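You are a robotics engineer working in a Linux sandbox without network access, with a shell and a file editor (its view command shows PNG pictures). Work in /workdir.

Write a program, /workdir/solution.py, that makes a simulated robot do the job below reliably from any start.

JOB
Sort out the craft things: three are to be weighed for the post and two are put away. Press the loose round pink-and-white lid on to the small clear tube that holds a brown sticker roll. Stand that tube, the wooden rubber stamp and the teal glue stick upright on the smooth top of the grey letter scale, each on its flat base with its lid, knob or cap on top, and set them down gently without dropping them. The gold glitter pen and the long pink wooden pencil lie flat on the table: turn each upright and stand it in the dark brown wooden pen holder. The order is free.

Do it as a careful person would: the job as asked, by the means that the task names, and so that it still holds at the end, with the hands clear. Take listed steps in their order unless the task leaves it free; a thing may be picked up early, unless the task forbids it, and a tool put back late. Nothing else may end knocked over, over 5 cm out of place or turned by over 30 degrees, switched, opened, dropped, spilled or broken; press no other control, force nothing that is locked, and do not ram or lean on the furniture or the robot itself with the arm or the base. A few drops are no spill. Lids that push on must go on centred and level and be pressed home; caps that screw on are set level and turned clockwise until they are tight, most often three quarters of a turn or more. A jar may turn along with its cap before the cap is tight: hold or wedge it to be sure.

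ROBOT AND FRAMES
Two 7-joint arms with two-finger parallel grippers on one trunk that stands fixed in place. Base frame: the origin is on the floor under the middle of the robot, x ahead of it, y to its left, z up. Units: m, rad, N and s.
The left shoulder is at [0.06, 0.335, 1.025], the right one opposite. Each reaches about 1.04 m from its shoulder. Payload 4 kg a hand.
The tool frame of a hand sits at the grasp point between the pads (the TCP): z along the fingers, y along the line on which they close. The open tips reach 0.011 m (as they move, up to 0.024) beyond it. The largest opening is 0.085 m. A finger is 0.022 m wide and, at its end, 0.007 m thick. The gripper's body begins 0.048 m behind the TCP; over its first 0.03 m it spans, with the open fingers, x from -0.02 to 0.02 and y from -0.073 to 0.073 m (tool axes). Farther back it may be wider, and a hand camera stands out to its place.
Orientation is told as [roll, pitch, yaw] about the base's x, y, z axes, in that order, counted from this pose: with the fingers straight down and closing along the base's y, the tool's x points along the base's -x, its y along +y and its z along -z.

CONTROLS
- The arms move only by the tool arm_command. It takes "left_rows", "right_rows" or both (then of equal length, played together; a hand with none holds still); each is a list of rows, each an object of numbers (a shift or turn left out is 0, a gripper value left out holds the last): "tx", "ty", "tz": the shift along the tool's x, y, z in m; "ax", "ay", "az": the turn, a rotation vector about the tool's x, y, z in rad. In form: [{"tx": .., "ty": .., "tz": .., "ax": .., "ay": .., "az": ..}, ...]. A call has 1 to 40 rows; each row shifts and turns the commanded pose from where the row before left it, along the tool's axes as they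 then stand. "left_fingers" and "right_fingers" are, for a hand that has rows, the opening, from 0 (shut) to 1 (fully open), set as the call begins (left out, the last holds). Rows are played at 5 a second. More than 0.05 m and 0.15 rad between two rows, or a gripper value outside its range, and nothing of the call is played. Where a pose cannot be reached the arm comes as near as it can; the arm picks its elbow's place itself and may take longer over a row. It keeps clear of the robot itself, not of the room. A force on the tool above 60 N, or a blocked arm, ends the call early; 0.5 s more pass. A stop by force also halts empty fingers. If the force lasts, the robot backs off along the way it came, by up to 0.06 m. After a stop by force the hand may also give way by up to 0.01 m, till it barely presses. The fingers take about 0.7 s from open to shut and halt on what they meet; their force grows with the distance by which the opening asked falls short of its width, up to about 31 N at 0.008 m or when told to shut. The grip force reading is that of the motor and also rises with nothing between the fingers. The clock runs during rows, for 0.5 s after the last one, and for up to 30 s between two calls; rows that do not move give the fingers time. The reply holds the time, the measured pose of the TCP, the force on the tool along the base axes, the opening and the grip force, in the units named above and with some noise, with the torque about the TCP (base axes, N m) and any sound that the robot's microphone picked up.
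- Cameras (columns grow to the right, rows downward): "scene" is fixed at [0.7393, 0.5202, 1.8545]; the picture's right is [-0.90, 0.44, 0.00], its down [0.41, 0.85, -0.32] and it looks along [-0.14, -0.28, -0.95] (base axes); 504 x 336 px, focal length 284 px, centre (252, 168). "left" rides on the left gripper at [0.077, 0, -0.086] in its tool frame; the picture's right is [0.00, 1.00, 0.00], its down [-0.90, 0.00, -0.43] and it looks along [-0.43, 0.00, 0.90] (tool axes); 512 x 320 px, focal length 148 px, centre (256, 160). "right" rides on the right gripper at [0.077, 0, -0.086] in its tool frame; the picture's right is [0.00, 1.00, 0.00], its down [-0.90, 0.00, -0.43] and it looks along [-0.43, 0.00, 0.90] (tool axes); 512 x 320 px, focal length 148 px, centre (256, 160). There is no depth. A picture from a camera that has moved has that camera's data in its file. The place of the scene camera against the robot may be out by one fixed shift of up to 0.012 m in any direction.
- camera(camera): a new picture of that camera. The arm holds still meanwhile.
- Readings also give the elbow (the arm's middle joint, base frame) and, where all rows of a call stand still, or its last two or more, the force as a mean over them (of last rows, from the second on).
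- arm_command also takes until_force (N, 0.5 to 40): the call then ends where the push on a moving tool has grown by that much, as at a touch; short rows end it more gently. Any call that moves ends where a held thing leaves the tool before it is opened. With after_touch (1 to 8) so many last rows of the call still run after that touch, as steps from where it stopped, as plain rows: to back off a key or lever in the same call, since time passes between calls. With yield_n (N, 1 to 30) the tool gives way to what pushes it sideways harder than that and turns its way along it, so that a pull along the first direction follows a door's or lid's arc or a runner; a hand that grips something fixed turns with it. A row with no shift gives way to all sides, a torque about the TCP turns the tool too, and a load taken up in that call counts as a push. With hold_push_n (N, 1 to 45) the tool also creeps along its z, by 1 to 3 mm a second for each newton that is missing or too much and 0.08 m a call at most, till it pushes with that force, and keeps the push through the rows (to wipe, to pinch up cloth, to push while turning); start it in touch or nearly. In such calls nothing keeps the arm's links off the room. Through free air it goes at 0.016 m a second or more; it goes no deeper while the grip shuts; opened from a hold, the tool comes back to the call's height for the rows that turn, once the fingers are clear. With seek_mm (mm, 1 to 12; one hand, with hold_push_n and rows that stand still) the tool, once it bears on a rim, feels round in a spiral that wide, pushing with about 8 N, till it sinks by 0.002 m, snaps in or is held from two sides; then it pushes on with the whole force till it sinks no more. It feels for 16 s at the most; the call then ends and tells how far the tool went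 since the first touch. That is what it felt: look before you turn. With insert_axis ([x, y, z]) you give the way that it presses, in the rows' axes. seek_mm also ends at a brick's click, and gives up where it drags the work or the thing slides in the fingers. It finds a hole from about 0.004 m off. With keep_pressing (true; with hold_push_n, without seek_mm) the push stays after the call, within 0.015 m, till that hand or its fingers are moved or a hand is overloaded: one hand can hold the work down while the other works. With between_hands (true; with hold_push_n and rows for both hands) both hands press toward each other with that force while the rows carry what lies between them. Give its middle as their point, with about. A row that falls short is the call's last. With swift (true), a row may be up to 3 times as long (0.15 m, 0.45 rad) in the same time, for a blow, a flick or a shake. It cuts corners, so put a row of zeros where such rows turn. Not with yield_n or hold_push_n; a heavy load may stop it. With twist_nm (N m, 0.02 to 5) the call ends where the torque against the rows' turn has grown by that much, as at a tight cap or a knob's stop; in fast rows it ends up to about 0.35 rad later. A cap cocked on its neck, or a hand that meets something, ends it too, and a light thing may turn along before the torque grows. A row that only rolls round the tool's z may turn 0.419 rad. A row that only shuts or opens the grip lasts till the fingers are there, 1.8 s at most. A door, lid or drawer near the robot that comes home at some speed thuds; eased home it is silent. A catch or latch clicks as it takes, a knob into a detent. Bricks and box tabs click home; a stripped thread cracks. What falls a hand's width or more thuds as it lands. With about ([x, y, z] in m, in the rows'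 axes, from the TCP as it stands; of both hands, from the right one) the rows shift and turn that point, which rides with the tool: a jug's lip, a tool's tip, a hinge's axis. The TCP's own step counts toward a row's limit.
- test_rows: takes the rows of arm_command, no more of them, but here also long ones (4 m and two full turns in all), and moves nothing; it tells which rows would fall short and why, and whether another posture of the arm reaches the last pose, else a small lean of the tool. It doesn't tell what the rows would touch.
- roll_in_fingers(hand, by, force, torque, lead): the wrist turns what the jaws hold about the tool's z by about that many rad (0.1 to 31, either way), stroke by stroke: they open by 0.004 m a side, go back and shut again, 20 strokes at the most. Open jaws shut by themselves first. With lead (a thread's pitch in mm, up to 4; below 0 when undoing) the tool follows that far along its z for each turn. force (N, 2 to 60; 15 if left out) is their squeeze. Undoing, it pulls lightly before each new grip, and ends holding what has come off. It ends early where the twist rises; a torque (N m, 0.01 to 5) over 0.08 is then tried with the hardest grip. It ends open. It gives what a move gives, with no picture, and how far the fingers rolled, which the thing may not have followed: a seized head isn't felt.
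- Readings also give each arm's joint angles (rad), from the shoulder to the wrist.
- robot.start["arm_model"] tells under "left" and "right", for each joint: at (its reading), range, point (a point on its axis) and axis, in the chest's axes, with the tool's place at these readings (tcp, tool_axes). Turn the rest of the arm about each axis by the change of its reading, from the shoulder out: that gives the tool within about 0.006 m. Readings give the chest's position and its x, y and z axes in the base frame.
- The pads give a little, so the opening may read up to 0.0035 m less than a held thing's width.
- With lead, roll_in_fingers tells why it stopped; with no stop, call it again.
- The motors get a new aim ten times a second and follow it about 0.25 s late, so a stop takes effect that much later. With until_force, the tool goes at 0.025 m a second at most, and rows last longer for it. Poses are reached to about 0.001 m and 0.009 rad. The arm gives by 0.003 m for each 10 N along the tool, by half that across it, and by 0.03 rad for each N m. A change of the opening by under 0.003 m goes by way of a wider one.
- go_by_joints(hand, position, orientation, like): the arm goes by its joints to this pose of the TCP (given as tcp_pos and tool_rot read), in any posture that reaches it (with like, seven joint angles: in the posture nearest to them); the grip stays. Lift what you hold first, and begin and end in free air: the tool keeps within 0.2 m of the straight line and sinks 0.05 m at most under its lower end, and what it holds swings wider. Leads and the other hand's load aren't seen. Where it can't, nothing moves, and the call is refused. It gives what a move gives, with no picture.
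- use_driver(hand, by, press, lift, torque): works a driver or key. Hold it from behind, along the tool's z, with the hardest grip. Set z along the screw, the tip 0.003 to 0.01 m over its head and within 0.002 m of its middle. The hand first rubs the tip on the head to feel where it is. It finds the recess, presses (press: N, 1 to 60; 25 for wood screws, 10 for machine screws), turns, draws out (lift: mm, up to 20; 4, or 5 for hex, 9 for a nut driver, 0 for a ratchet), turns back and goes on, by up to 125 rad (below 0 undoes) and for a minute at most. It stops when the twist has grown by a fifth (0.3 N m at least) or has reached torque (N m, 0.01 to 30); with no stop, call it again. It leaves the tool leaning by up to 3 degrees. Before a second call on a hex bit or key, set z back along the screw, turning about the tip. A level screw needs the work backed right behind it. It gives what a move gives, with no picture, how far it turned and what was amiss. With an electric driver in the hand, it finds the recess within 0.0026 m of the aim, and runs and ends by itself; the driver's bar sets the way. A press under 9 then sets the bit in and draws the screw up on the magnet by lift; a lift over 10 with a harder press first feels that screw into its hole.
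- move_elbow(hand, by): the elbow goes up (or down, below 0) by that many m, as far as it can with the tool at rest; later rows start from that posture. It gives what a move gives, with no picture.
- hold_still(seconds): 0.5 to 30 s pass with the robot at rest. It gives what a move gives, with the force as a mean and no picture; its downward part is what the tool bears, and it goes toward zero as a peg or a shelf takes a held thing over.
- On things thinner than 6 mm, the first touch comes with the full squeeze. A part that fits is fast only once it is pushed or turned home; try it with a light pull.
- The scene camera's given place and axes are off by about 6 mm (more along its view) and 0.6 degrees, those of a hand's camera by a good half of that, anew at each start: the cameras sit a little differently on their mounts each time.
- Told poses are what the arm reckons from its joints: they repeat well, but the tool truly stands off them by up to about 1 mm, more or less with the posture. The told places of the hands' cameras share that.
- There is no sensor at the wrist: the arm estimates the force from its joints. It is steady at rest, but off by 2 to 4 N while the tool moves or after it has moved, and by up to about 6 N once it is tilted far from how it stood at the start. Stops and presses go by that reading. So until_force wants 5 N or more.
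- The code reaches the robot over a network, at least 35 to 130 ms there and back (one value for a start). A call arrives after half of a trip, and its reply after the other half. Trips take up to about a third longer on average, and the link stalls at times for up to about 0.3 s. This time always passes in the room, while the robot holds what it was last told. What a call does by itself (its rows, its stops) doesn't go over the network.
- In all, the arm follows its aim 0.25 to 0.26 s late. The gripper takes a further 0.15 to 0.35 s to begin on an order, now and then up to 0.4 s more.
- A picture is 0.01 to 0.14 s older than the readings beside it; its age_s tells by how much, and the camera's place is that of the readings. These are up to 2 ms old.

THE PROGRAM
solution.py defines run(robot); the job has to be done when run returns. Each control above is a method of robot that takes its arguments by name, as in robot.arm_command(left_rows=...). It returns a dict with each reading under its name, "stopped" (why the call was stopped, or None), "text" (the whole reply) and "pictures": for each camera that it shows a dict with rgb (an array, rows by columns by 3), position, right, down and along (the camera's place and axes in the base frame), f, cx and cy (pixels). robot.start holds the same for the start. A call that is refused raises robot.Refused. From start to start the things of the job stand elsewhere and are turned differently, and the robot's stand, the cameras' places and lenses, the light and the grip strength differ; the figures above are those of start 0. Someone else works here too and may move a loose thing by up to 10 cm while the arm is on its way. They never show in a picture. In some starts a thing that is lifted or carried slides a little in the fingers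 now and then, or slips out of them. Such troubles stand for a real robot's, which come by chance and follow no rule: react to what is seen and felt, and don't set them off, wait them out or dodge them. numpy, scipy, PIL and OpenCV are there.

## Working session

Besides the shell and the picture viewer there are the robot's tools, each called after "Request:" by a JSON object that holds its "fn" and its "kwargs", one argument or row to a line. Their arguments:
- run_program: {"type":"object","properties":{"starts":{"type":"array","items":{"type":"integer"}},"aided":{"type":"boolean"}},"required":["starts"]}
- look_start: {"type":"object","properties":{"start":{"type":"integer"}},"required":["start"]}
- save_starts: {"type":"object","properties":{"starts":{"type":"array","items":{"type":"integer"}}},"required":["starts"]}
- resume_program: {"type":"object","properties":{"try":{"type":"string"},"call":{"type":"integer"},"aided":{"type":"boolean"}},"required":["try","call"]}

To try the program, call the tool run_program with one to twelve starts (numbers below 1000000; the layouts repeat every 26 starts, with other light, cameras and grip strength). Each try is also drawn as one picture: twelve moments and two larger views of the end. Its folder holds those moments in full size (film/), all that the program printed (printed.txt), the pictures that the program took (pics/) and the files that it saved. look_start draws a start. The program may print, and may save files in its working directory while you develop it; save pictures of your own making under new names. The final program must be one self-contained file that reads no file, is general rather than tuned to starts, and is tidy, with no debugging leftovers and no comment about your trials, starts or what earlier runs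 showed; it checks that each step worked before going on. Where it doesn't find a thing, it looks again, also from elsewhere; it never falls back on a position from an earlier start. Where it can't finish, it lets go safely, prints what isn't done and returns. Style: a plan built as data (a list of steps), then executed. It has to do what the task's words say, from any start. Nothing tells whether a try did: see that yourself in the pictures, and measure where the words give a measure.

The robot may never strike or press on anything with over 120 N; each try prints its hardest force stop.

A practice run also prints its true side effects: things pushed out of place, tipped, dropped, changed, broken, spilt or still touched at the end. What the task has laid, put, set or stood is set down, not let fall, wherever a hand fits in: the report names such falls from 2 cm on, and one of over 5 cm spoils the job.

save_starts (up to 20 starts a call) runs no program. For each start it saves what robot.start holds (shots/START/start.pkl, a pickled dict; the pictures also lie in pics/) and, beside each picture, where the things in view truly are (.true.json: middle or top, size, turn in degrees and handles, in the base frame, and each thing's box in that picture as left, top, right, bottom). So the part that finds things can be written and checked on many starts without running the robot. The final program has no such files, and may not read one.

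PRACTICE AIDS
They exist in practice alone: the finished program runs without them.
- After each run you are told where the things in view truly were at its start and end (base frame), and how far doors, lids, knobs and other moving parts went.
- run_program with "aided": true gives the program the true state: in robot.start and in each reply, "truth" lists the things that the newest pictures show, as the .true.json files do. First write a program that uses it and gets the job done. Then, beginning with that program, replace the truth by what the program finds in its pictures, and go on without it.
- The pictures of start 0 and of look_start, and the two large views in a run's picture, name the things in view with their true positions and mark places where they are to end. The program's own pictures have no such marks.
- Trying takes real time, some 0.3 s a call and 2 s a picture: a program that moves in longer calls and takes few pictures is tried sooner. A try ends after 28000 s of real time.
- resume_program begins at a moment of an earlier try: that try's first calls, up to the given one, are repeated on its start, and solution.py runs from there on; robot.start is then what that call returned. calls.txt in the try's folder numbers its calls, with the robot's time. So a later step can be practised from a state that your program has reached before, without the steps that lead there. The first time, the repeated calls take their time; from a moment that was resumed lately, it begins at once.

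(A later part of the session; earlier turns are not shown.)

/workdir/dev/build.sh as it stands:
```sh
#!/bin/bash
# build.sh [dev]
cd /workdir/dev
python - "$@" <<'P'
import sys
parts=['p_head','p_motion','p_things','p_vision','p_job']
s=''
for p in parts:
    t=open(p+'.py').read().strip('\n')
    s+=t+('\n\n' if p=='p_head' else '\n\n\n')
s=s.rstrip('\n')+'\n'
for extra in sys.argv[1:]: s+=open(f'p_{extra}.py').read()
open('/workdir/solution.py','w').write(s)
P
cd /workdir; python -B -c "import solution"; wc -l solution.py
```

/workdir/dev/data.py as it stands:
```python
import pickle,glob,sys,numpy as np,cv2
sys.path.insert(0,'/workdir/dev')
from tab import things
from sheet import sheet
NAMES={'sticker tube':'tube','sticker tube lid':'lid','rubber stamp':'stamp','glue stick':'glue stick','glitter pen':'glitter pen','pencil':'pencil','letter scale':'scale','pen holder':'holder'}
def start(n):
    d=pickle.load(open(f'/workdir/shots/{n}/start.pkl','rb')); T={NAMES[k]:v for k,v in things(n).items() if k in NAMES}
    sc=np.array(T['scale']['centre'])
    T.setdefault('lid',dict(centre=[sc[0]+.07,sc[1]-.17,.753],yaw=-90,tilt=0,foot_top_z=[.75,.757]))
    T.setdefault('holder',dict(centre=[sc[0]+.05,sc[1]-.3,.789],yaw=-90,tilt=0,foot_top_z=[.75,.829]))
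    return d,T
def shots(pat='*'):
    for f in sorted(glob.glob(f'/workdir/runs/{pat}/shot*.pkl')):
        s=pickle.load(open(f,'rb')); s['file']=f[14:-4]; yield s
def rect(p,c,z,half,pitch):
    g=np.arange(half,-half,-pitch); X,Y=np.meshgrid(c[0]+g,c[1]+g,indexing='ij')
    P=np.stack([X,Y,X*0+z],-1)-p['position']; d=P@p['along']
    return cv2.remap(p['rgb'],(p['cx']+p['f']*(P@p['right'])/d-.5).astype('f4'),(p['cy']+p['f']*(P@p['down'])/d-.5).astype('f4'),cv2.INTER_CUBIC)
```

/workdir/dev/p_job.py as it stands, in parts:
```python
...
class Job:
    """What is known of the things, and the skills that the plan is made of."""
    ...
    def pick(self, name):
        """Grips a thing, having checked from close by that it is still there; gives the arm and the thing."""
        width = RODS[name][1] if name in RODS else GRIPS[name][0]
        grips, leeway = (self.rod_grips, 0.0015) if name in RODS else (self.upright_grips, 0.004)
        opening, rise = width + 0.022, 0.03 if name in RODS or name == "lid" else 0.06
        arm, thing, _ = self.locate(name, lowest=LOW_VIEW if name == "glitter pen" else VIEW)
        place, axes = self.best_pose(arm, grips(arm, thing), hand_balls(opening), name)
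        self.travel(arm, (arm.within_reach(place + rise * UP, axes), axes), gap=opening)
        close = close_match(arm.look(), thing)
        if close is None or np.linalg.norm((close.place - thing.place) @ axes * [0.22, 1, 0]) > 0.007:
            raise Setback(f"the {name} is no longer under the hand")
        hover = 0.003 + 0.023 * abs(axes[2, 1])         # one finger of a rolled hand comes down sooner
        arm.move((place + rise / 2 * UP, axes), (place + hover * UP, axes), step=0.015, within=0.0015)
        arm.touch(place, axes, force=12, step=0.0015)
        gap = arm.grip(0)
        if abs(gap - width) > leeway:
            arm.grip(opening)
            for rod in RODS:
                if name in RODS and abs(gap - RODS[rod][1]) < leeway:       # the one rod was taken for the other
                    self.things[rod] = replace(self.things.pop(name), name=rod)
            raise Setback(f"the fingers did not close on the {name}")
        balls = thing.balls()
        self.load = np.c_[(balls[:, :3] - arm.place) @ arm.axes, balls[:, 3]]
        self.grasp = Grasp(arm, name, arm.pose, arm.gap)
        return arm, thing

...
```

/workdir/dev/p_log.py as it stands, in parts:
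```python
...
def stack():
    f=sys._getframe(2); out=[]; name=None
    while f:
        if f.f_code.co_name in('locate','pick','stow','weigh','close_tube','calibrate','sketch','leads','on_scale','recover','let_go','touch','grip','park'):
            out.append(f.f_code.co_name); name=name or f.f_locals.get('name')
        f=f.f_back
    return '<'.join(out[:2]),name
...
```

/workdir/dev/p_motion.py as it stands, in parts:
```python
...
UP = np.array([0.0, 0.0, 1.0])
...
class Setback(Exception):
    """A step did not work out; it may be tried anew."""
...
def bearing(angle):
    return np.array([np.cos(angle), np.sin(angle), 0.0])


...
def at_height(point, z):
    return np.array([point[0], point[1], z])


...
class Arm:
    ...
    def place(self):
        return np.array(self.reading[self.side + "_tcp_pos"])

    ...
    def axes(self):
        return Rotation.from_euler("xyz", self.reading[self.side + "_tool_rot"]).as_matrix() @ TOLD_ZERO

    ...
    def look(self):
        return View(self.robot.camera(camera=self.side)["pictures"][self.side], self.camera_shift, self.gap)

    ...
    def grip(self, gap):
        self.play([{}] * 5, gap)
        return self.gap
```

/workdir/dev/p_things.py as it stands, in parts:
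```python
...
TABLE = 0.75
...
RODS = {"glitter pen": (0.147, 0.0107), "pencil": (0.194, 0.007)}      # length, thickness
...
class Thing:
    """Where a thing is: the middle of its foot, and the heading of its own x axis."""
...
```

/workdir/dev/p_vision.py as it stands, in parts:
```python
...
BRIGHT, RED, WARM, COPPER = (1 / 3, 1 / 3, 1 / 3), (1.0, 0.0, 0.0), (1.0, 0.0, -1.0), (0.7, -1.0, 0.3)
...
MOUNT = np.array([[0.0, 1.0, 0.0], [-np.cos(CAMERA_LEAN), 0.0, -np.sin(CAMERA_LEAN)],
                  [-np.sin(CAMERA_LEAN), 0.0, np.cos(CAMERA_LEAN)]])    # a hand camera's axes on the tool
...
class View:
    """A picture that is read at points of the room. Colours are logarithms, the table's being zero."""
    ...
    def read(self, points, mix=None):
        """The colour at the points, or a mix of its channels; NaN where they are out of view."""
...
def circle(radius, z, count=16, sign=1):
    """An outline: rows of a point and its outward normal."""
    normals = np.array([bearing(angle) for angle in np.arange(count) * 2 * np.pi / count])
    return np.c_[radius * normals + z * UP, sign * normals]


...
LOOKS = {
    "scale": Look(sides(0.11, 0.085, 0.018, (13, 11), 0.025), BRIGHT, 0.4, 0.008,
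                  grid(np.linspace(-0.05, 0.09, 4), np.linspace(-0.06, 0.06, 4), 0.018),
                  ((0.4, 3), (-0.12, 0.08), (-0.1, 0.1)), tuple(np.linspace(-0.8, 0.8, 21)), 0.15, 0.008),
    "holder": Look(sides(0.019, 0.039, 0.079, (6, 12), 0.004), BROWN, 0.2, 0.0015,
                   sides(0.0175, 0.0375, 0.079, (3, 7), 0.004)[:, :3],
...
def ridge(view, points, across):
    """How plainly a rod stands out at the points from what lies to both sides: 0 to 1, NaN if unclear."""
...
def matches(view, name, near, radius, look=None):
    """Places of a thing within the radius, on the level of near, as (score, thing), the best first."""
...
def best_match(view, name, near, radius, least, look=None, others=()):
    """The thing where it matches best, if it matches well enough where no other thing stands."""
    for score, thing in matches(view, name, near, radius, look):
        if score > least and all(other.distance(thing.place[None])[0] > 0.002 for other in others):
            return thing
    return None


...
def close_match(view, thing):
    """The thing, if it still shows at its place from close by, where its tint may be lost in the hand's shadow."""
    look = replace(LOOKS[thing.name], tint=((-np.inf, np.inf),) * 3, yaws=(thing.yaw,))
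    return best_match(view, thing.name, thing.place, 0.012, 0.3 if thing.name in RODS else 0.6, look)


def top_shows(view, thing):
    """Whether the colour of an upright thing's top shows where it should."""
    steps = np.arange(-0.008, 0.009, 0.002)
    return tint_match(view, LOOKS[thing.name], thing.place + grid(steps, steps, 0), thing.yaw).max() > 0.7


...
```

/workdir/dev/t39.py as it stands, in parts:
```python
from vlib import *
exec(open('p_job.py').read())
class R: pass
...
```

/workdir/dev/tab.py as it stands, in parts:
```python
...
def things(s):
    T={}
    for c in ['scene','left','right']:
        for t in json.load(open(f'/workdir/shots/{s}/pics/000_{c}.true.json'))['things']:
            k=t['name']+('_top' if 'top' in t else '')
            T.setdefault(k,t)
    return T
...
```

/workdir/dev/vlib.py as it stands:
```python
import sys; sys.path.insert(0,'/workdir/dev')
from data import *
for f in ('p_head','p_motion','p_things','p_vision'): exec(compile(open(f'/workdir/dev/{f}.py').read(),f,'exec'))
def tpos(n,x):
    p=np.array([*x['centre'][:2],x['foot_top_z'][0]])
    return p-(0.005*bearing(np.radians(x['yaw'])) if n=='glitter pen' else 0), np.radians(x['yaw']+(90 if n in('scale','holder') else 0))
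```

```bash
cd /workdir; export OMP_NUM_THREADS=1 OPENBLAS_NUM_THREADS=1; cat dev/ends.py; python dev/ends.py 045; for s in 101 107; do ls runs/045_start$s/pics | grep png | tr '\n' ' '; echo; done; head -5 runs/045_start101/calls.txt | cut -c1-200
```

```text
import sys,glob,cv2,numpy as np
cols=[]
for d in sorted(glob.glob(f'/workdir/runs/{sys.argv[1]}_*')):
    f=sorted(glob.glob(d+'/pics/*.png')); a=[cv2.imread(f[k])[95:225,190:320] for k in (-5,-3)]
    c=np.vstack([cv2.resize(x,None,fx=1.8,fy=1.8,interpolation=cv2.INTER_CUBIC) for x in a])
    cv2.putText(c,d.split('start')[1],(3,16),0,0.6,(0,255,255),2); cols.append(c)
while len(cols)%6: cols.append(cols[0]*0)
cv2.imwrite('/workdir/dev/v.png',np.vstack([np.hstack(cols[i:i+6]) for i in range(0,len(cols),6)]))
000_left.png 000_right.png 000_scene.png 005_scene.png 008_left.png 010_left.png 013_left.png 015_left.png 021_right.png 023_right.png 026_right.png 028_right.png 031_right.png 033_right.png 035_right.png 038_right.png 042_left.png 045_left.png 047_left.png 053_right.png 055_right.png 057_right.png 073_right.png 076_right.png 078_right.png 091_right.png 093_right.png 095_right.png 098_right.png 118_right.png 121_right.png 124_left.png 127_left.png 131_right.png 136_left.png 138_left.png 140_left.png 160_right.png 164_left.png 166_left.png 168_left.png 179_left.png 181_left.png 183_left.png 185_left.png 196_left.png 200_right.png 202_right.png 204_right.png 207_left.png 209_left.png 
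000_left.png 000_right.png 000_scene.png 005_scene.png 009_left.png 012_left.png 014_left.png 017_left.png 021_right.png 023_right.png 026_right.png 028_right.png 031_right.png 033_right.png 035_right.png 038_right.png 042_left.png 044_left.png 046_left.png 050_right.png 052_right.png 055_right.png 073_left.png 077_right.png 080_right.png 093_right.png 095_right.png 097_right.png 100_right.png 121_right.png 123_right.png 126_left.png 129_left.png 133_right.png 137_left.png 139_left.png 141_left.png 160_right.png 164_left.png 166_left.png 168_left.png 179_left.png 182_left.png 184_left.png 186_left.png 197_left.png 200_right.png 202_right.png 204_right.png 208_left.png 210_left.png 
1 6.0 s arm_command
2 11.9 s arm_command
3 12.0 s camera
4 32.1 s arm_command
5 32.2 s camera
```

View /workdir/dev/v.png

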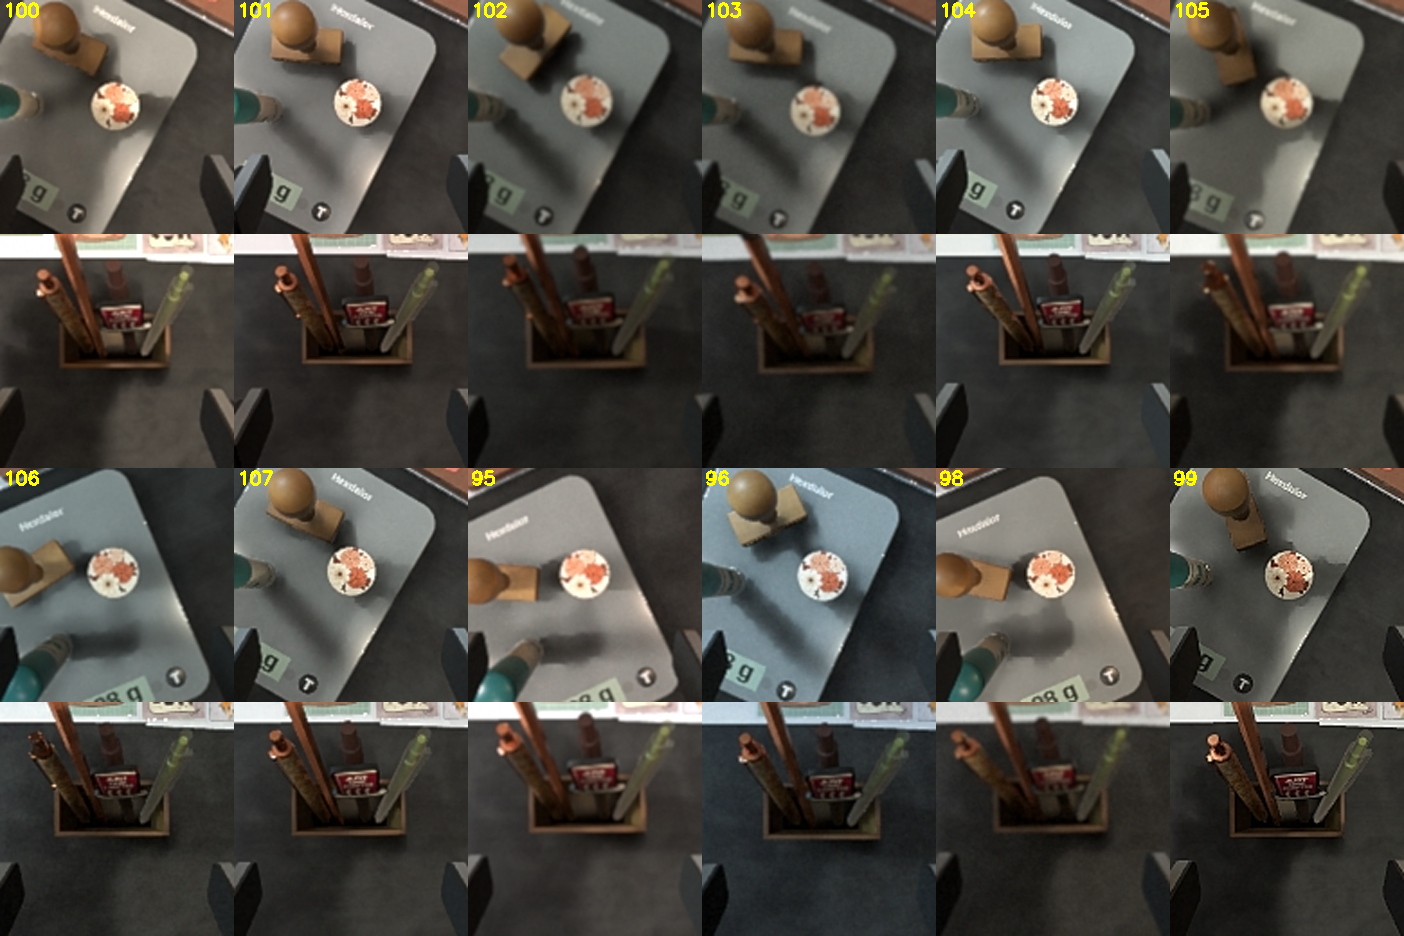

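```bash
cd /workdir; python - <<'P'
import cv2,numpy as np,json
rows=[]
for s,fs in ((101,('124','127','136','138','140')),(107,('126','129','137','139','141'))):
    r=[]
    for f in fs:
        im=cv2.imread(f'runs/045_start{s}/pics/{f}_left.png')[:,96:416].copy()
        j=json.load(open(f'runs/045_start{s}/pics/{f}_left.json'))
        print(s,f,{k:j[k] for k in j if k in('position','position_m')} or j)
        cv2.putText(im,f'{s}:{f}',(3,16),0,0.6,(0,255,255),2); r.append(im)
    rows.append(np.hstack(r))
cv2.imwrite('dev/v2.png',np.vstack(rows))
P
```

```text
101 124 {'position': [0.7512, 0.3259, 1.0103]}
101 127 {'position': [0.6201, 0.2727, 0.8902]}
101 136 {'position': [0.7506, 0.327, 1.0101]}
101 138 {'position': [0.6739, 0.3896, 1.0111]}
101 140 {'position': [0.821, 0.4397, 0.8913]}
107 126 {'position': [0.5517, 0.5018, 1.0101]}
107 129 {'position': [0.7033, 0.5062, 0.8914]}
107 137 {'position': [0.5516, 0.503, 1.0105]}
107 139 {'position': [0.621, 0.4581, 1.0108]}
107 141 {'position': [0.7705, 0.478, 0.8893]}
```

View /workdir/dev/v2.png

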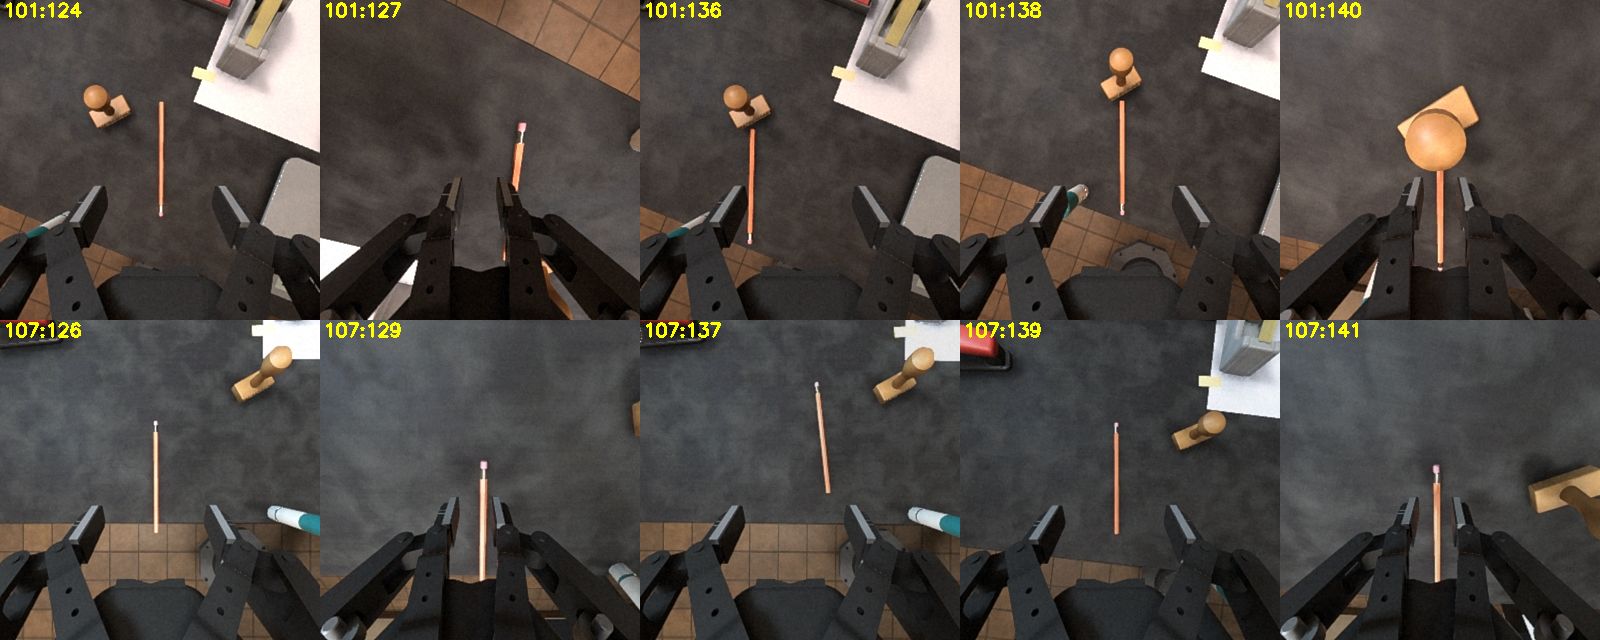

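```bash
cd /workdir/dev; export OMP_NUM_THREADS=1 OPENBLAS_NUM_THREADS=1; cat ../runs/045_start107/pics/129_left.json; echo; python - <<'P'
from vlib import *
import json
from PIL import Image
def load(s,f):
    j=json.load(open(f'/workdir/runs/045_start{s}/pics/{f}_left.json'))
    p=dict(j); p['rgb']=np.array(Image.open(f'/workdir/runs/045_start{s}/pics/{f}_left.png').convert('RGB'))
    return p
for s,far,close in ((107,'126','129'),(107,'139','141'),(101,'124','127'),(101,'138','140')):
    p=load(s,far); print(list(p)) if far=='126' else None
    v=View(p,gap=0.085)
    t=best_match(v,'pencil',at_height(v.origin,TABLE),0.14,0.5)
    c=View(load(s,close),gap=0.029)
    L=replace(LOOKS['pencil'],tint=((-np.inf,np.inf),)*3,yaws=(t.yaw,))
    m=matches(c,'pencil',t.place,0.012,L)
    print(s,far,close,t.place.round(4),round(np.degrees(t.yaw),1),[(round(a,2),((b.place-t.place)*1000).round(1),round(np.degrees(b.yaw-t.yaw),1)) for a,b in m])
import cv2
ims=[cv2.resize(cv2.imread(f'/workdir/runs/045_start107/pics/{f}_left.png')[120:280,206:306],None,fx=5,fy=5,interpolation=cv2.INTER_CUBIC) for f in ('129','141')]
cv2.imwrite('v2.png',np.hstack(ims))
P
sed -n 108,130p ../runs/045_start107/calls.txt
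```

```text
{"position": [0.7033, 0.5062, 0.8914], "right": [0.013, -0.9999, 0.001], "down": [-0.9059, -0.0114, 0.4233], "along": [-0.4233, -0.0063, -0.906], "f": 148.1, "cx": 256.0, "cy": 160.0, "age_s": 0.051}
['position', 'right', 'down', 'along', 'f', 'cx', 'cy', 'age_s', 'rgb']
107 126 129 [0.5562 0.5089 0.75  ] 0.5 [(1.01, array([ 7. , -8.2,  0. ]), np.float64(-0.0))]
107 139 141 [0.6245 0.4645 0.75  ] 7.0 [(1.02, array([ 1.6, -0.7,  0. ]), np.float64(-0.2))]
101 124 127 [0.7547 0.3247 0.75  ] 21.5 []
101 138 140 [0.6793 0.3879 0.75  ] 20.1 [(0.53, array([-13.8,  -4.7,   0. ]), np.float64(0.1))]
108 220.4 s camera
109 224.2 s arm_command
110 226.5 s arm_command
111 226.6 s camera
112 229.2 s arm_command
113 229.2 s camera
114 232.3 s arm_command
115 232.3 s camera
116 233.4 s arm_command
117 234.3 s arm_command
118 236.7 s arm_command
119 238.0 s arm_command
120 246.0 s arm_command
121 246.8 s arm_command
122 248.3 s arm_command
123 255.2 s arm_command
124 257.2 s arm_command
125 259.3 s arm_command
126 260.4 s arm_command
127 261.8 s arm_command
128 263.0 s move_elbow
129 268.1 s go_by_joints
130 271.8 s arm_command
```

View /workdir/dev/v2.png

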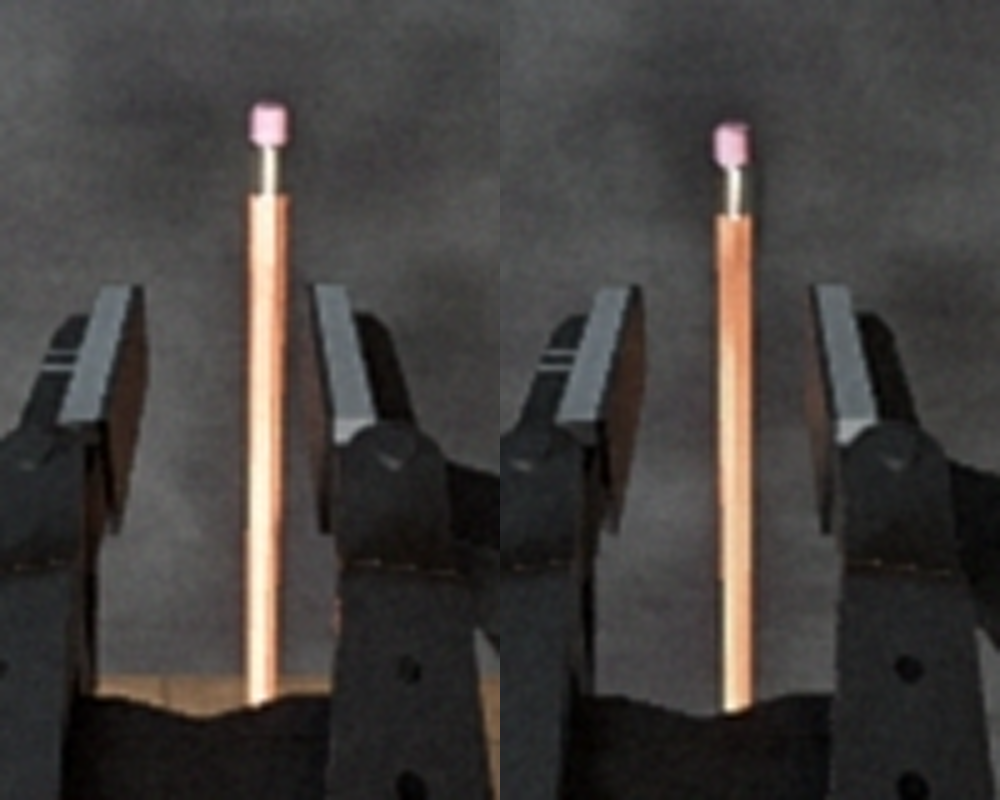

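```bash
cd /workdir/dev; export OMP_NUM_THREADS=1 OPENBLAS_NUM_THREADS=1
cp p_vision.py p_vision.v8; cp p_job.py p_job.v8
python - <<'P'
s=open('p_vision.py').read()
s=s.replace('''def top_shows(view, thing):''','''def overruns(view, rod, toward):
    """Whether a rod shows well beyond where its end on this side should be."""
    length, width = RODS[rod.name]
    way = bearing(rod.yaw) * np.sign(bearing(rod.yaw) @ toward)
    line = rod.place + width / 2 * UP + (length / 2 + np.arange(0.002, 0.022, 0.001))[:, None] * way
    return np.nan_to_num(ridge(view, line, (width / 2 + 0.003) * np.cross(UP, way))).mean() > 0.7


def top_shows(view, thing):''')
open('p_vision.py','w').write(s)
s=open('p_job.py').read()
s=s.replace('''            raise Setback(f"the fingers did not close on the {name}")
''','''            raise Setback(f"the fingers did not close on the {name}")
        if name in RODS and overruns(arm.look(), thing, axes[:, 0]):
            arm.grip(opening)
            raise Setback(f"the {name} is gripped too far from its end")
''')
open('p_job.py','w').write(s)
P
cat > t49.py <<'P'
from vlib import *
import pickle,collections
R=pickle.load(open('close.pkl','rb')); S=collections.defaultdict(list)
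def val(view,rod,toward):
    length, width = RODS[rod.name]
    way = bearing(rod.yaw) * np.sign(bearing(rod.yaw) @ toward)
    line = rod.place + width / 2 * UP + (length / 2 + np.arange(0.002, 0.022, 0.001))[:, None] * way
    return np.nan_to_num(ridge(view, line, (width / 2 + 0.003) * np.cross(UP, way))).mean()
for run,k,n,pl,yaw,p in R:
    if n not in RODS: continue
    v=View(p,gap=RODS[n][1]+0.022)
    if close_match(v,Thing(n,pl,yaw)) is None: continue
    toward=(np.array([p[k] for k in('right','down','along')]).T@MOUNT)[:,0]
    way = bearing(yaw) * np.sign(bearing(yaw) @ toward)
    for d in (0,0.01,0.02,0.03,0.04,0.05):
        S[n,d].append((round(float(val(v,Thing(n,pl-d*way,yaw),toward)),2),run))
for k,s in S.items():
    a=np.array([x[0] for x in s]); print(k,len(s),'over 0.7: %d'%(a>0.7).sum(),'min',sorted(s)[:3],'max',sorted(s)[-3:])
P
python t49.py
```

```text
('glitter pen', 0) 63 over 0.7: 2 min [(0.0, '73'), (0.0, '905003'), (0.0, '999983')] max [(0.62, '94'), (0.85, '20517'), (1.0, '67')]
('glitter pen', 0.01) 63 over 0.7: 10 min [(0.01, '84'), (0.02, '63'), (0.02, '66')] max [(0.94, '71'), (0.97, '20517'), (1.0, '67')]
('glitter pen', 0.02) 63 over 0.7: 50 min [(0.04, '56'), (0.11, '66'), (0.14, '93')] max [(1.0, '81'), (1.0, '83'), (1.0, '87')]
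('glitter pen', 0.03) 63 over 0.7: 54 min [(0.0, '1043'), (0.04, '56'), (0.33, '93')] max [(1.0, '91'), (1.0, '92'), (1.0, '999983')]
('glitter pen', 0.04) 63 over 0.7: 55 min [(0.07, '56'), (0.2, '97'), (0.42, '93')] max [(1.0, '91'), (1.0, '92'), (1.0, '999983')]
('glitter pen', 0.05) 63 over 0.7: 54 min [(0.05, '56'), (0.25, '97'), (0.3, '93')] max [(1.0, '91'), (1.0, '92'), (1.0, '999983')]
('pencil', 0) 63 over 0.7: 0 min [(0.0, '57'), (0.0, '76'), (0.01, '1043')] max [(0.38, '50'), (0.46, '75'), (0.63, '79')]
('pencil', 0.01) 63 over 0.7: 6 min [(0.0, '49'), (0.0, '599999'), (0.01, '86')] max [(0.78, '79'), (0.86, '75'), (0.88, '50')]
('pencil', 0.02) 63 over 0.7: 43 min [(0.0, '262148'), (0.0, '49'), (0.0, '50')] max [(1.0, '92'), (1.0, '93'), (1.0, '94')]
('pencil', 0.03) 63 over 0.7: 49 min [(0.0, '262148'), (0.0, '49'), (0.0, '50')] max [(1.0, '92'), (1.0, '93'), (1.0, '94')]
('pencil', 0.04) 63 over 0.7: 54 min [(0.0, '49'), (0.0, '50'), (0.0, '61')] max [(1.0, '92'), (1.0, '93'), (1.0, '94')]
('pencil', 0.05) 63 over 0.7: 53 min [(0.0, '49'), (0.0, '50'), (0.0, '599999')] max [(1.0, '92'), (1.0, '93'), (1.0, '94')]
```

```bash
cd /workdir/dev; export OMP_NUM_THREADS=1 OPENBLAS_NUM_THREADS=1
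cat > t49.py <<'P'
from vlib import *
import pickle,collections
R=pickle.load(open('close.pkl','rb')); S=collections.defaultdict(list); ims=[]
def prof(view,rod,toward,a,b):
    length, width = RODS[rod.name]
    way = bearing(rod.yaw) * np.sign(bearing(rod.yaw) @ toward)
    line = rod.place + width / 2 * UP + (length / 2 + np.arange(a, b, 0.001))[:, None] * way
    return np.nan_to_num(ridge(view, line, (width / 2 + 0.003) * np.cross(UP, way))),line
for run,k,n,pl,yaw,p in R:
    if n not in RODS: continue
    v=View(p,gap=RODS[n][1]+0.022)
    c=close_match(v,Thing(n,pl,yaw))
    if c is None: continue
    toward=(np.array([p[k] for k in('right','down','along')]).T@MOUNT)[:,0]
    way = bearing(c.yaw) * np.sign(bearing(c.yaw) @ toward)
    pl=c.place+way*((pl-c.place)@way)
    for d in (0,0.01,0.02,0.03,0.04,0.05):
        r,line=prof(v,Thing(n,pl-d*way,c.yaw),toward,0.005,0.025)
        S[n,d].append((round(float(r.mean()),2),run))
        if (d==0 and r.mean()>0.4) or (d==0.04 and r.mean()<0.7):
            im=cv2.resize(np.array(p['rgb'])[40:240,196:316,::-1],None,fx=2,fy=2,interpolation=cv2.INTER_CUBIC)
            for q in cv2.perspectiveTransform(line[None,[0,-1]],v.projection)[0]: cv2.circle(im,(int(2*(q[0]+.5-196)),int(2*(q[1]+.5-40))),2,(0,255,0),-1)
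            cv2.putText(im,f'{run} {d} {r.mean():.2f}',(3,16),0,0.55,(0,255,255),2); ims.append(im)
for k,s in S.items():
    a=np.array([x[0] for x in s]); print(k,len(s),'over 0.7: %d'%(a>0.7).sum(),'min',sorted(s)[:3],'max',sorted(s)[-3:])
ims=ims[:12]
while len(ims)%6: ims.append(ims[0]*0)
cv2.imwrite('v2.png',np.vstack([np.hstack(ims[i:i+6]) for i in range(0,len(ims),6)]))
P
python t49.py
```

```text
('glitter pen', 0) 63 over 0.7: 2 min [(0.0, '47'), (0.0, '73'), (0.0, '905003')] max [(0.52, '77730'), (0.72, '94'), (1.0, '67')]
('glitter pen', 0.01) 63 over 0.7: 5 min [(0.04, '999983'), (0.05, '56'), (0.1, '73')] max [(0.89, '77730'), (0.92, '68'), (1.0, '67')]
('glitter pen', 0.02) 63 over 0.7: 47 min [(0.07, '56'), (0.47, '905003'), (0.54, '999983')] max [(1.0, '77'), (1.0, '79'), (1.0, '83')]
('glitter pen', 0.03) 63 over 0.7: 60 min [(0.05, '56'), (0.37, '20517'), (0.62, '81')] max [(1.0, '94'), (1.0, '97'), (1.0, '999983')]
('glitter pen', 0.04) 63 over 0.7: 60 min [(0.01, '56'), (0.29, '20517'), (0.33, '81')] max [(1.0, '94'), (1.0, '97'), (1.0, '999983')]
('glitter pen', 0.05) 63 over 0.7: 58 min [(0.5, '56'), (0.64, '20517'), (0.67, '73')] max [(1.0, '94'), (1.0, '97'), (1.0, '999983')]
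('pencil', 0) 63 over 0.7: 1 min [(0.0, '1043'), (0.0, '53'), (0.0, '57')] max [(0.23, '50'), (0.3, '75'), (0.98, '50')]
('pencil', 0.01) 63 over 0.7: 3 min [(0.01, '80'), (0.02, '47'), (0.02, '60')] max [(0.73, '50'), (0.8, '75'), (1.0, '50')]
('pencil', 0.02) 63 over 0.7: 51 min [(0.31, '47'), (0.39, '80'), (0.5, '60')] max [(1.0, '72'), (1.0, '75'), (1.0, '90')]
('pencil', 0.03) 63 over 0.7: 62 min [(0.66, '79'), (0.8, '47'), (0.82, '62')] max [(1.0, '93'), (1.0, '94'), (1.0, '97')]
('pencil', 0.04) 63 over 0.7: 61 min [(0.5, '50'), (0.65, '262148'), (0.81, '79')] max [(1.0, '93'), (1.0, '94'), (1.0, '97')]
('pencil', 0.05) 63 over 0.7: 61 min [(0.0, '50'), (0.15, '262148'), (0.75, '94')] max [(1.0, '93'), (1.0, '97'), (1.0, '999983')]
```

View /workdir/dev/v2.png

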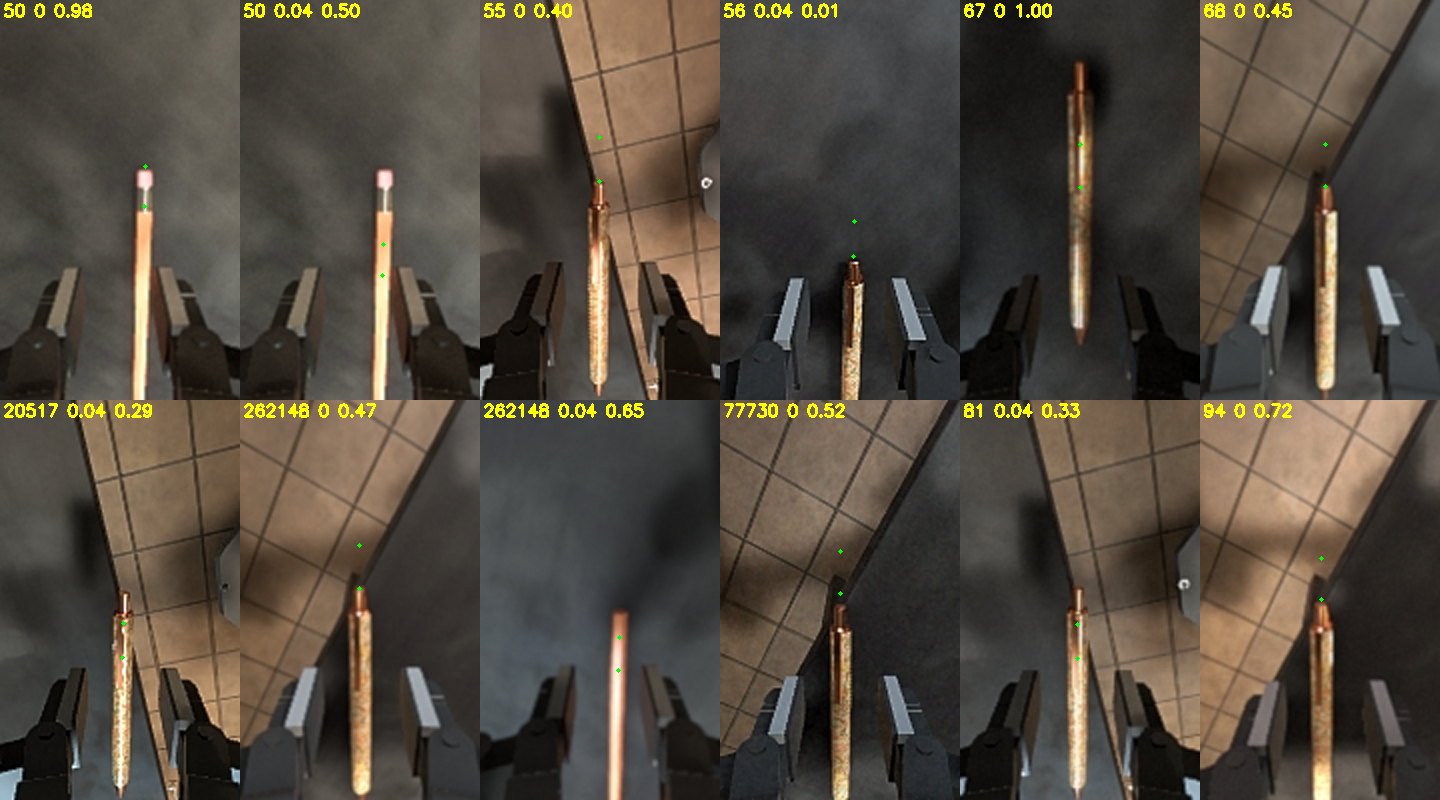

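```bash
cd /workdir/dev; export OMP_NUM_THREADS=1 OPENBLAS_NUM_THREADS=1
python - <<'P'
s=open('p_vision.py').read()
old=s[s.index('def overruns'):s.index('def top_shows')]
new='''def overruns(view, rod, toward):
    """Whether a rod shows well beyond where its end on this side should be."""
    length, width = RODS[rod.name]
    way = bearing(rod.yaw) * np.sign(bearing(rod.yaw) @ toward)
    line = rod.place + width / 2 * UP + (length / 2 + np.arange(0.005, 0.028, 0.001))[:, None] * way
    across = (width / 2 + 0.004) * np.cross(UP, way)
    rise = view.read(line, RED) - view.read(np.stack([line - across, line + across]), RED).max(0)
    return np.mean(rise > 0.25) > 0.7


'''
open('p_vision.py','w').write(s.replace(old,new))
P
cat > t49.py <<'P'
from vlib import *
import pickle,collections,inspect
R=pickle.load(open('close.pkl','rb')); S=collections.defaultdict(list)
src=open('p_vision.py').read(); src=src[src.index('def overruns'):src.index('def top_shows')].replace(' > 0.7','').replace('def overruns','def val'); exec(src)
for run,k,n,pl,yaw,p in R:
    if n not in RODS: continue
    v=View(p,gap=RODS[n][1]+0.022)
    c=close_match(v,Thing(n,pl,yaw))
    if c is None: continue
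    toward=(np.array([p[k] for k in('right','down','along')]).T@MOUNT)[:,0]
    way = bearing(c.yaw) * np.sign(bearing(c.yaw) @ toward)
    pl=c.place+way*((pl-c.place)@way)
    for d in (0,0.01,0.02,0.03,0.04,0.05):
        S[n,d].append((round(float(val(v,Thing(n,pl-d*way,c.yaw),toward)),2),run))
for k,s in S.items():
    a=np.array([x[0] for x in s]); print(k,len(s),'over 0.7: %d'%(a>0.7).sum(),'min',sorted(s)[:4],'max',sorted(s)[-4:])
P
python t49.py; cat p_drop.py
```

```text
('glitter pen', 0) 63 over 0.7: 1 min [(0.0, '262148'), (0.0, '333335'), (0.0, '46'), (0.0, '47')] max [(0.17, '55'), (0.17, '71'), (0.17, '72'), (1.0, '67')]
('glitter pen', 0.01) 63 over 0.7: 1 min [(0.0, '47'), (0.0, '56'), (0.0, '56'), (0.0, '73')] max [(0.48, '714290'), (0.61, '71'), (0.61, '72'), (1.0, '67')]
('glitter pen', 0.02) 63 over 0.7: 18 min [(0.0, '56'), (0.09, '73'), (0.09, '905003'), (0.17, '77730')] max [(0.91, '714290'), (1.0, '67'), (1.0, '71'), (1.0, '72')]
('glitter pen', 0.03) 63 over 0.7: 53 min [(0.0, '56'), (0.17, '55'), (0.3, '73'), (0.43, '81')] max [(1.0, '88'), (1.0, '89'), (1.0, '91'), (1.0, '97')]
('glitter pen', 0.04) 63 over 0.7: 56 min [(0.0, '56'), (0.17, '55'), (0.17, '81'), (0.3, '20517')] max [(1.0, '91'), (1.0, '93'), (1.0, '94'), (1.0, '97')]
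('glitter pen', 0.05) 63 over 0.7: 54 min [(0.0, '56'), (0.09, '73'), (0.3, '60'), (0.3, '76')] max [(1.0, '93'), (1.0, '94'), (1.0, '97'), (1.0, '999983')]
('pencil', 0) 63 over 0.7: 1 min [(0.0, '1043'), (0.0, '131071'), (0.0, '20517'), (0.0, '262148')] max [(0.09, '54'), (0.13, '50'), (0.17, '75'), (0.83, '50')]
('pencil', 0.01) 63 over 0.7: 1 min [(0.0, '47'), (0.0, '480012'), (0.0, '60'), (0.0, '80')] max [(0.52, '54'), (0.57, '50'), (0.61, '75'), (1.0, '50')]
('pencil', 0.02) 63 over 0.7: 26 min [(0.13, '47'), (0.26, '905003'), (0.3, '60'), (0.3, '80')] max [(0.96, '54'), (1.0, '50'), (1.0, '50'), (1.0, '75')]
('pencil', 0.03) 63 over 0.7: 60 min [(0.57, '47'), (0.61, '53'), (0.7, '905003'), (0.74, '60')] max [(1.0, '92'), (1.0, '93'), (1.0, '94'), (1.0, '97')]
('pencil', 0.04) 63 over 0.7: 60 min [(0.57, '50'), (0.57, '94'), (0.7, '262148'), (0.78, '53')] max [(1.0, '92'), (1.0, '93'), (1.0, '97'), (1.0, '999983')]
('pencil', 0.05) 63 over 0.7: 59 min [(0.13, '50'), (0.13, '94'), (0.26, '262148'), (0.65, '77730')] max [(1.0, '92'), (1.0, '93'), (1.0, '97'), (1.0, '999983')]


# DEV: lets each thing go once while it is carried
_check=Job.check_grip; COUNT={}; WHEN={}
def _drop(j):
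    if not WHEN:
        k=int(round(PROXY.known['stamp']['centre'][0]*1000))%2
        WHEN.update({'lid':1,'closed tube':2-k,'glitter pen':k,'pencil':1-k,'stamp':1+k,'glue stick':2-k}); log('DROP AT',1+k)
    arm,name,*_=j.grasp; COUNT[name]=COUNT.get(name,0)+1
    if COUNT[name]==WHEN[name]:
        arm.grip(arm.gap+0.02)
        if name not in RODS and name!='lid': arm.rise(arm.place[2]+0.06)
        arm.grip(0)
        n='tube' if name=='closed tube' else name
        x=true_things(PROXY.camera(arm.side,'dropped')).get(n); log('DROPPED',name,arm.gap,x and (x['centre'],x['tilt']))
    _check(j)
Job.check_grip=_drop
```

```bash
cd /workdir/dev; cat > p_shift.py <<'P'


# DEV: misplaces each rod once along its axis
_best=Job.best_pose; _close=close_match; SEEN=set(); BLIND=[]
def _shifted(j,arm,choices,body,*skip,**kw):
    place,axes=_best(j,arm,choices,body,*skip,**kw)
    if len(skip)==1 and skip[0] in RODS and j.load is None and skip[0] not in SEEN:
        SEEN.add(skip[0]); t=j.things[skip[0]]; way=bearing(t.yaw)*np.sign(bearing(t.yaw)@axes[:,0])
        t.place=t.place-0.04*way; place=place-0.04*way; BLIND.append(1); print('SHIFTED',skip[0])
    return place,axes
Job.best_pose=_shifted
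def close_match(view,thing):
    return thing if BLIND and BLIND.pop() else _close(view,thing)
_over=overruns
def overruns(view,rod,toward):
    r=_over(view,rod,toward); print('OVERRUNS',rod.name,r); return r
P
./build.sh shift
```

```text
1087 solution.py
```

Request:
{"fn": "run_program", "kwargs": {
  "starts": [16,3,23],
  "aided": true
}}

```text
start 16: the program ran to its end; ended at 591 s after 286 calls; force stops 0; side effects: none; picture: runs/046_start16/film.png
truly, at the start (base frame, m): sticker tube middle [0.65, -0.07, 0.776], turned -90.0 degrees; rubber stamp middle [0.793, 0.41, 0.789], turned -57.0 degrees; letter scale pan top [0.698, 0.1, 0.768], turned -90.0 degrees; glue stick middle [0.625, 0.506, 0.798], turned 6.0 degrees; glitter pen middle [0.561, -0.376, 0.756], turned -62.0 degrees; pen holder top [0.73, -0.2, 0.753], turned -90.0 degrees; pencil middle [0.792, 0.584, 0.754], turned -72.0 degrees; letter scale tare button middle [0.594, 0.045, 0.769], slid to -0.0 (shut 0.0, open 0.002); letter scale middle [0.68, 0.1, 0.759], turned -90.0 degrees
truly, at the end (base frame, m): sticker tube middle [0.701, 0.061, 0.794], turned -86.0 degrees; rubber stamp middle [0.725, 0.123, 0.807], turned -81.0 degrees; letter scale pan top [0.698, 0.1, 0.768], turned -90.0 degrees; glue stick middle [0.659, 0.131, 0.816], turned -29.0 degrees; glitter pen middle [0.736, -0.17, 0.82], turned -162.0 degrees; pen holder top [0.729, -0.2, 0.753], turned -89.0 degrees; pencil middle [0.747, -0.186, 0.846], turned -172.0 degrees
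truly, parts that move: letter scale tare button slides from 0 (shut) to 2 (open) mm: -0 at the start, -0 to -0 on the way, -0 at the end; stapler arm turns from 0 (shut) to 9 (open) degrees: -0 at the start, -0 to -0 on the way, -0 at the end; pen button slides from 0 (shut) to 4 (open) mm: -0 at the start, -0 to -0 on the way, -0 at the end; print key slides from 0 (shut) to 2 (open) mm: -0 at the start, -0 to -0 on the way, -0 at the end; printer power key slides from 0 (shut) to 2 (open) mm: -0 at the start, -0 to -0 on the way, -0 at the end
press the lid on to the tube: the lid did not snap on
press the lid on to the tube: the lid did not snap on
press the lid on to the tube: the lid did not snap on
SHIFTED glitter pen
OVERRUNS glitter pen False
stand the glitter pen in the holder: the glitter pen did not go into the holder
OVERRUNS glitter pen False
SHIFTED pencil
OVERRUNS pencil True
stand the pencil in the holder: the pencil is gripped too far from its end
stand the pencil in the holder: the fingers did not close on the pencil
OVERRUNS pencil False
The job is done.

start 3: the program ran to its end; ended at 379 s after 200 calls; force stops 0; side effects: none; picture: runs/046_start3/film.png
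truly, at the start (base frame, m): sticker tube middle [0.6, -0.12, 0.776], turned -90.0 degrees; rubber stamp middle [0.715, 0.336, 0.789], turned -61.0 degrees; letter scale pan top [0.648, 0.05, 0.768], turned -90.0 degrees; glue stick middle [0.494, 0.29, 0.798], turned -28.0 degrees; glitter pen middle [0.49, -0.185, 0.756], turned 77.0 degrees; pen holder top [0.68, -0.25, 0.753], turned -90.0 degrees; pencil middle [0.558, 0.502, 0.754], turned -180.0 degrees; letter scale middle [0.63, 0.05, 0.759], turned -90.0 degrees; letter scale tare button middle [0.544, -0.005, 0.769], slid to -0.0 (shut 0.0, open 0.002); sticker roll middle [0.6, -0.12, 0.776], turned -90.0 degrees; book charm pen middle [0.688, -0.26, 0.828], turned -160.0 degrees; gel pen middle [0.69, -0.283, 0.824], turned 170.0 degrees; pen holder middle [0.68, -0.25, 0.789], turned -90.0 degrees; sticker tube lid middle [0.7, -0.12, 0.753], turned -90.0 degrees
truly, at the end (base frame, m): sticker tube middle [0.648, 0.008, 0.794], turned -81.0 degrees; rubber stamp middle [0.678, 0.072, 0.807], turned -84.0 degrees; letter scale pan top [0.648, 0.05, 0.768], turned -90.0 degrees; glue stick middle [0.611, 0.081, 0.816], turned -47.0 degrees; glitter pen middle [0.688, -0.223, 0.821], turned -165.0 degrees; pen holder top [0.68, -0.25, 0.753], turned -90.0 degrees; pencil middle [0.697, -0.233, 0.847], turned -166.0 degrees; gel pen middle [0.69, -0.283, 0.824], turned 170.0 degrees
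truly, parts that move: letter scale tare button slides from 0 (shut) to 2 (open) mm: -0 at the start, -0 to -0 on the way, -0 at the end; stapler arm turns from 0 (shut) to 9 (open) degrees: -0 at the start, -0 to -0 on the way, -0 at the end; pen button slides from 0 (shut) to 4 (open) mm: -0 at the start, -0 to -0 on the way, -0 at the end
SHIFTED glitter pen
OVERRUNS glitter pen True
stand the glitter pen in the holder: the glitter pen is gripped too far from its end
OVERRUNS glitter pen False
SHIFTED pencil
OVERRUNS pencil True
stand the pencil in the holder: the pencil is gripped too far from its end
OVERRUNS pencil False
The job is done.

start 23: the program ran to its end; ended at 428 s after 212 calls; force stops 0; side effects: none; picture: runs/046_start23/film.png
truly, at the start (base frame, m): sticker tube middle [0.7, -0.12, 0.776], turned -90.0 degrees; rubber stamp middle [0.796, 0.433, 0.789], turned -40.0 degrees; letter scale pan top [0.748, 0.05, 0.768], turned -90.0 degrees; glue stick middle [0.6, 0.435, 0.798], turned -19.0 degrees; glitter pen middle [0.636, -0.388, 0.756], turned 88.0 degrees; pen holder top [0.78, -0.25, 0.753], turned -90.0 degrees; pencil middle [0.755, 0.325, 0.754], turned 22.0 degrees; letter scale tare button middle [0.644, -0.005, 0.769], slid to -0.0 (shut 0.0, open 0.002); letter scale middle [0.73, 0.05, 0.759], turned -90.0 degrees; sticker roll middle [0.7, -0.12, 0.776], turned -90.0 degrees
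truly, at the end (base frame, m): sticker tube middle [0.748, 0.009, 0.794], turned -82.0 degrees; rubber stamp middle [0.777, 0.072, 0.807], turned -67.0 degrees; letter scale pan top [0.748, 0.05, 0.768], turned -90.0 degrees; glue stick middle [0.709, 0.08, 0.816], turned -50.0 degrees; glitter pen middle [0.787, -0.223, 0.821], turned -167.0 degrees; pen holder top [0.78, -0.25, 0.753], turned -90.0 degrees; pencil middle [0.797, -0.233, 0.846], turned 14.0 degrees
truly, parts that move: letter scale tare button slides from 0 (shut) to 2 (open) mm: -0 at the start, -0 to -0 on the way, -0 at the end; pen button slides from 0 (shut) to 4 (open) mm: -0 at the start, -0 to -0 on the way, -0 at the end; stapler arm turns from 0 (shut) to 9 (open) degrees: -0 at the start, -0 to -0 on the way, -0 at the end
SHIFTED glitter pen
OVERRUNS glitter pen True
stand the glitter pen in the holder: the glitter pen is gripped too far from its end
OVERRUNS glitter pen False
SHIFTED pencil
OVERRUNS pencil True
stand the pencil in the holder: the pencil is gripped too far from its end
stand the pencil in the holder: the pencil is no longer under the hand
OVERRUNS pencil False
The job is done.
```

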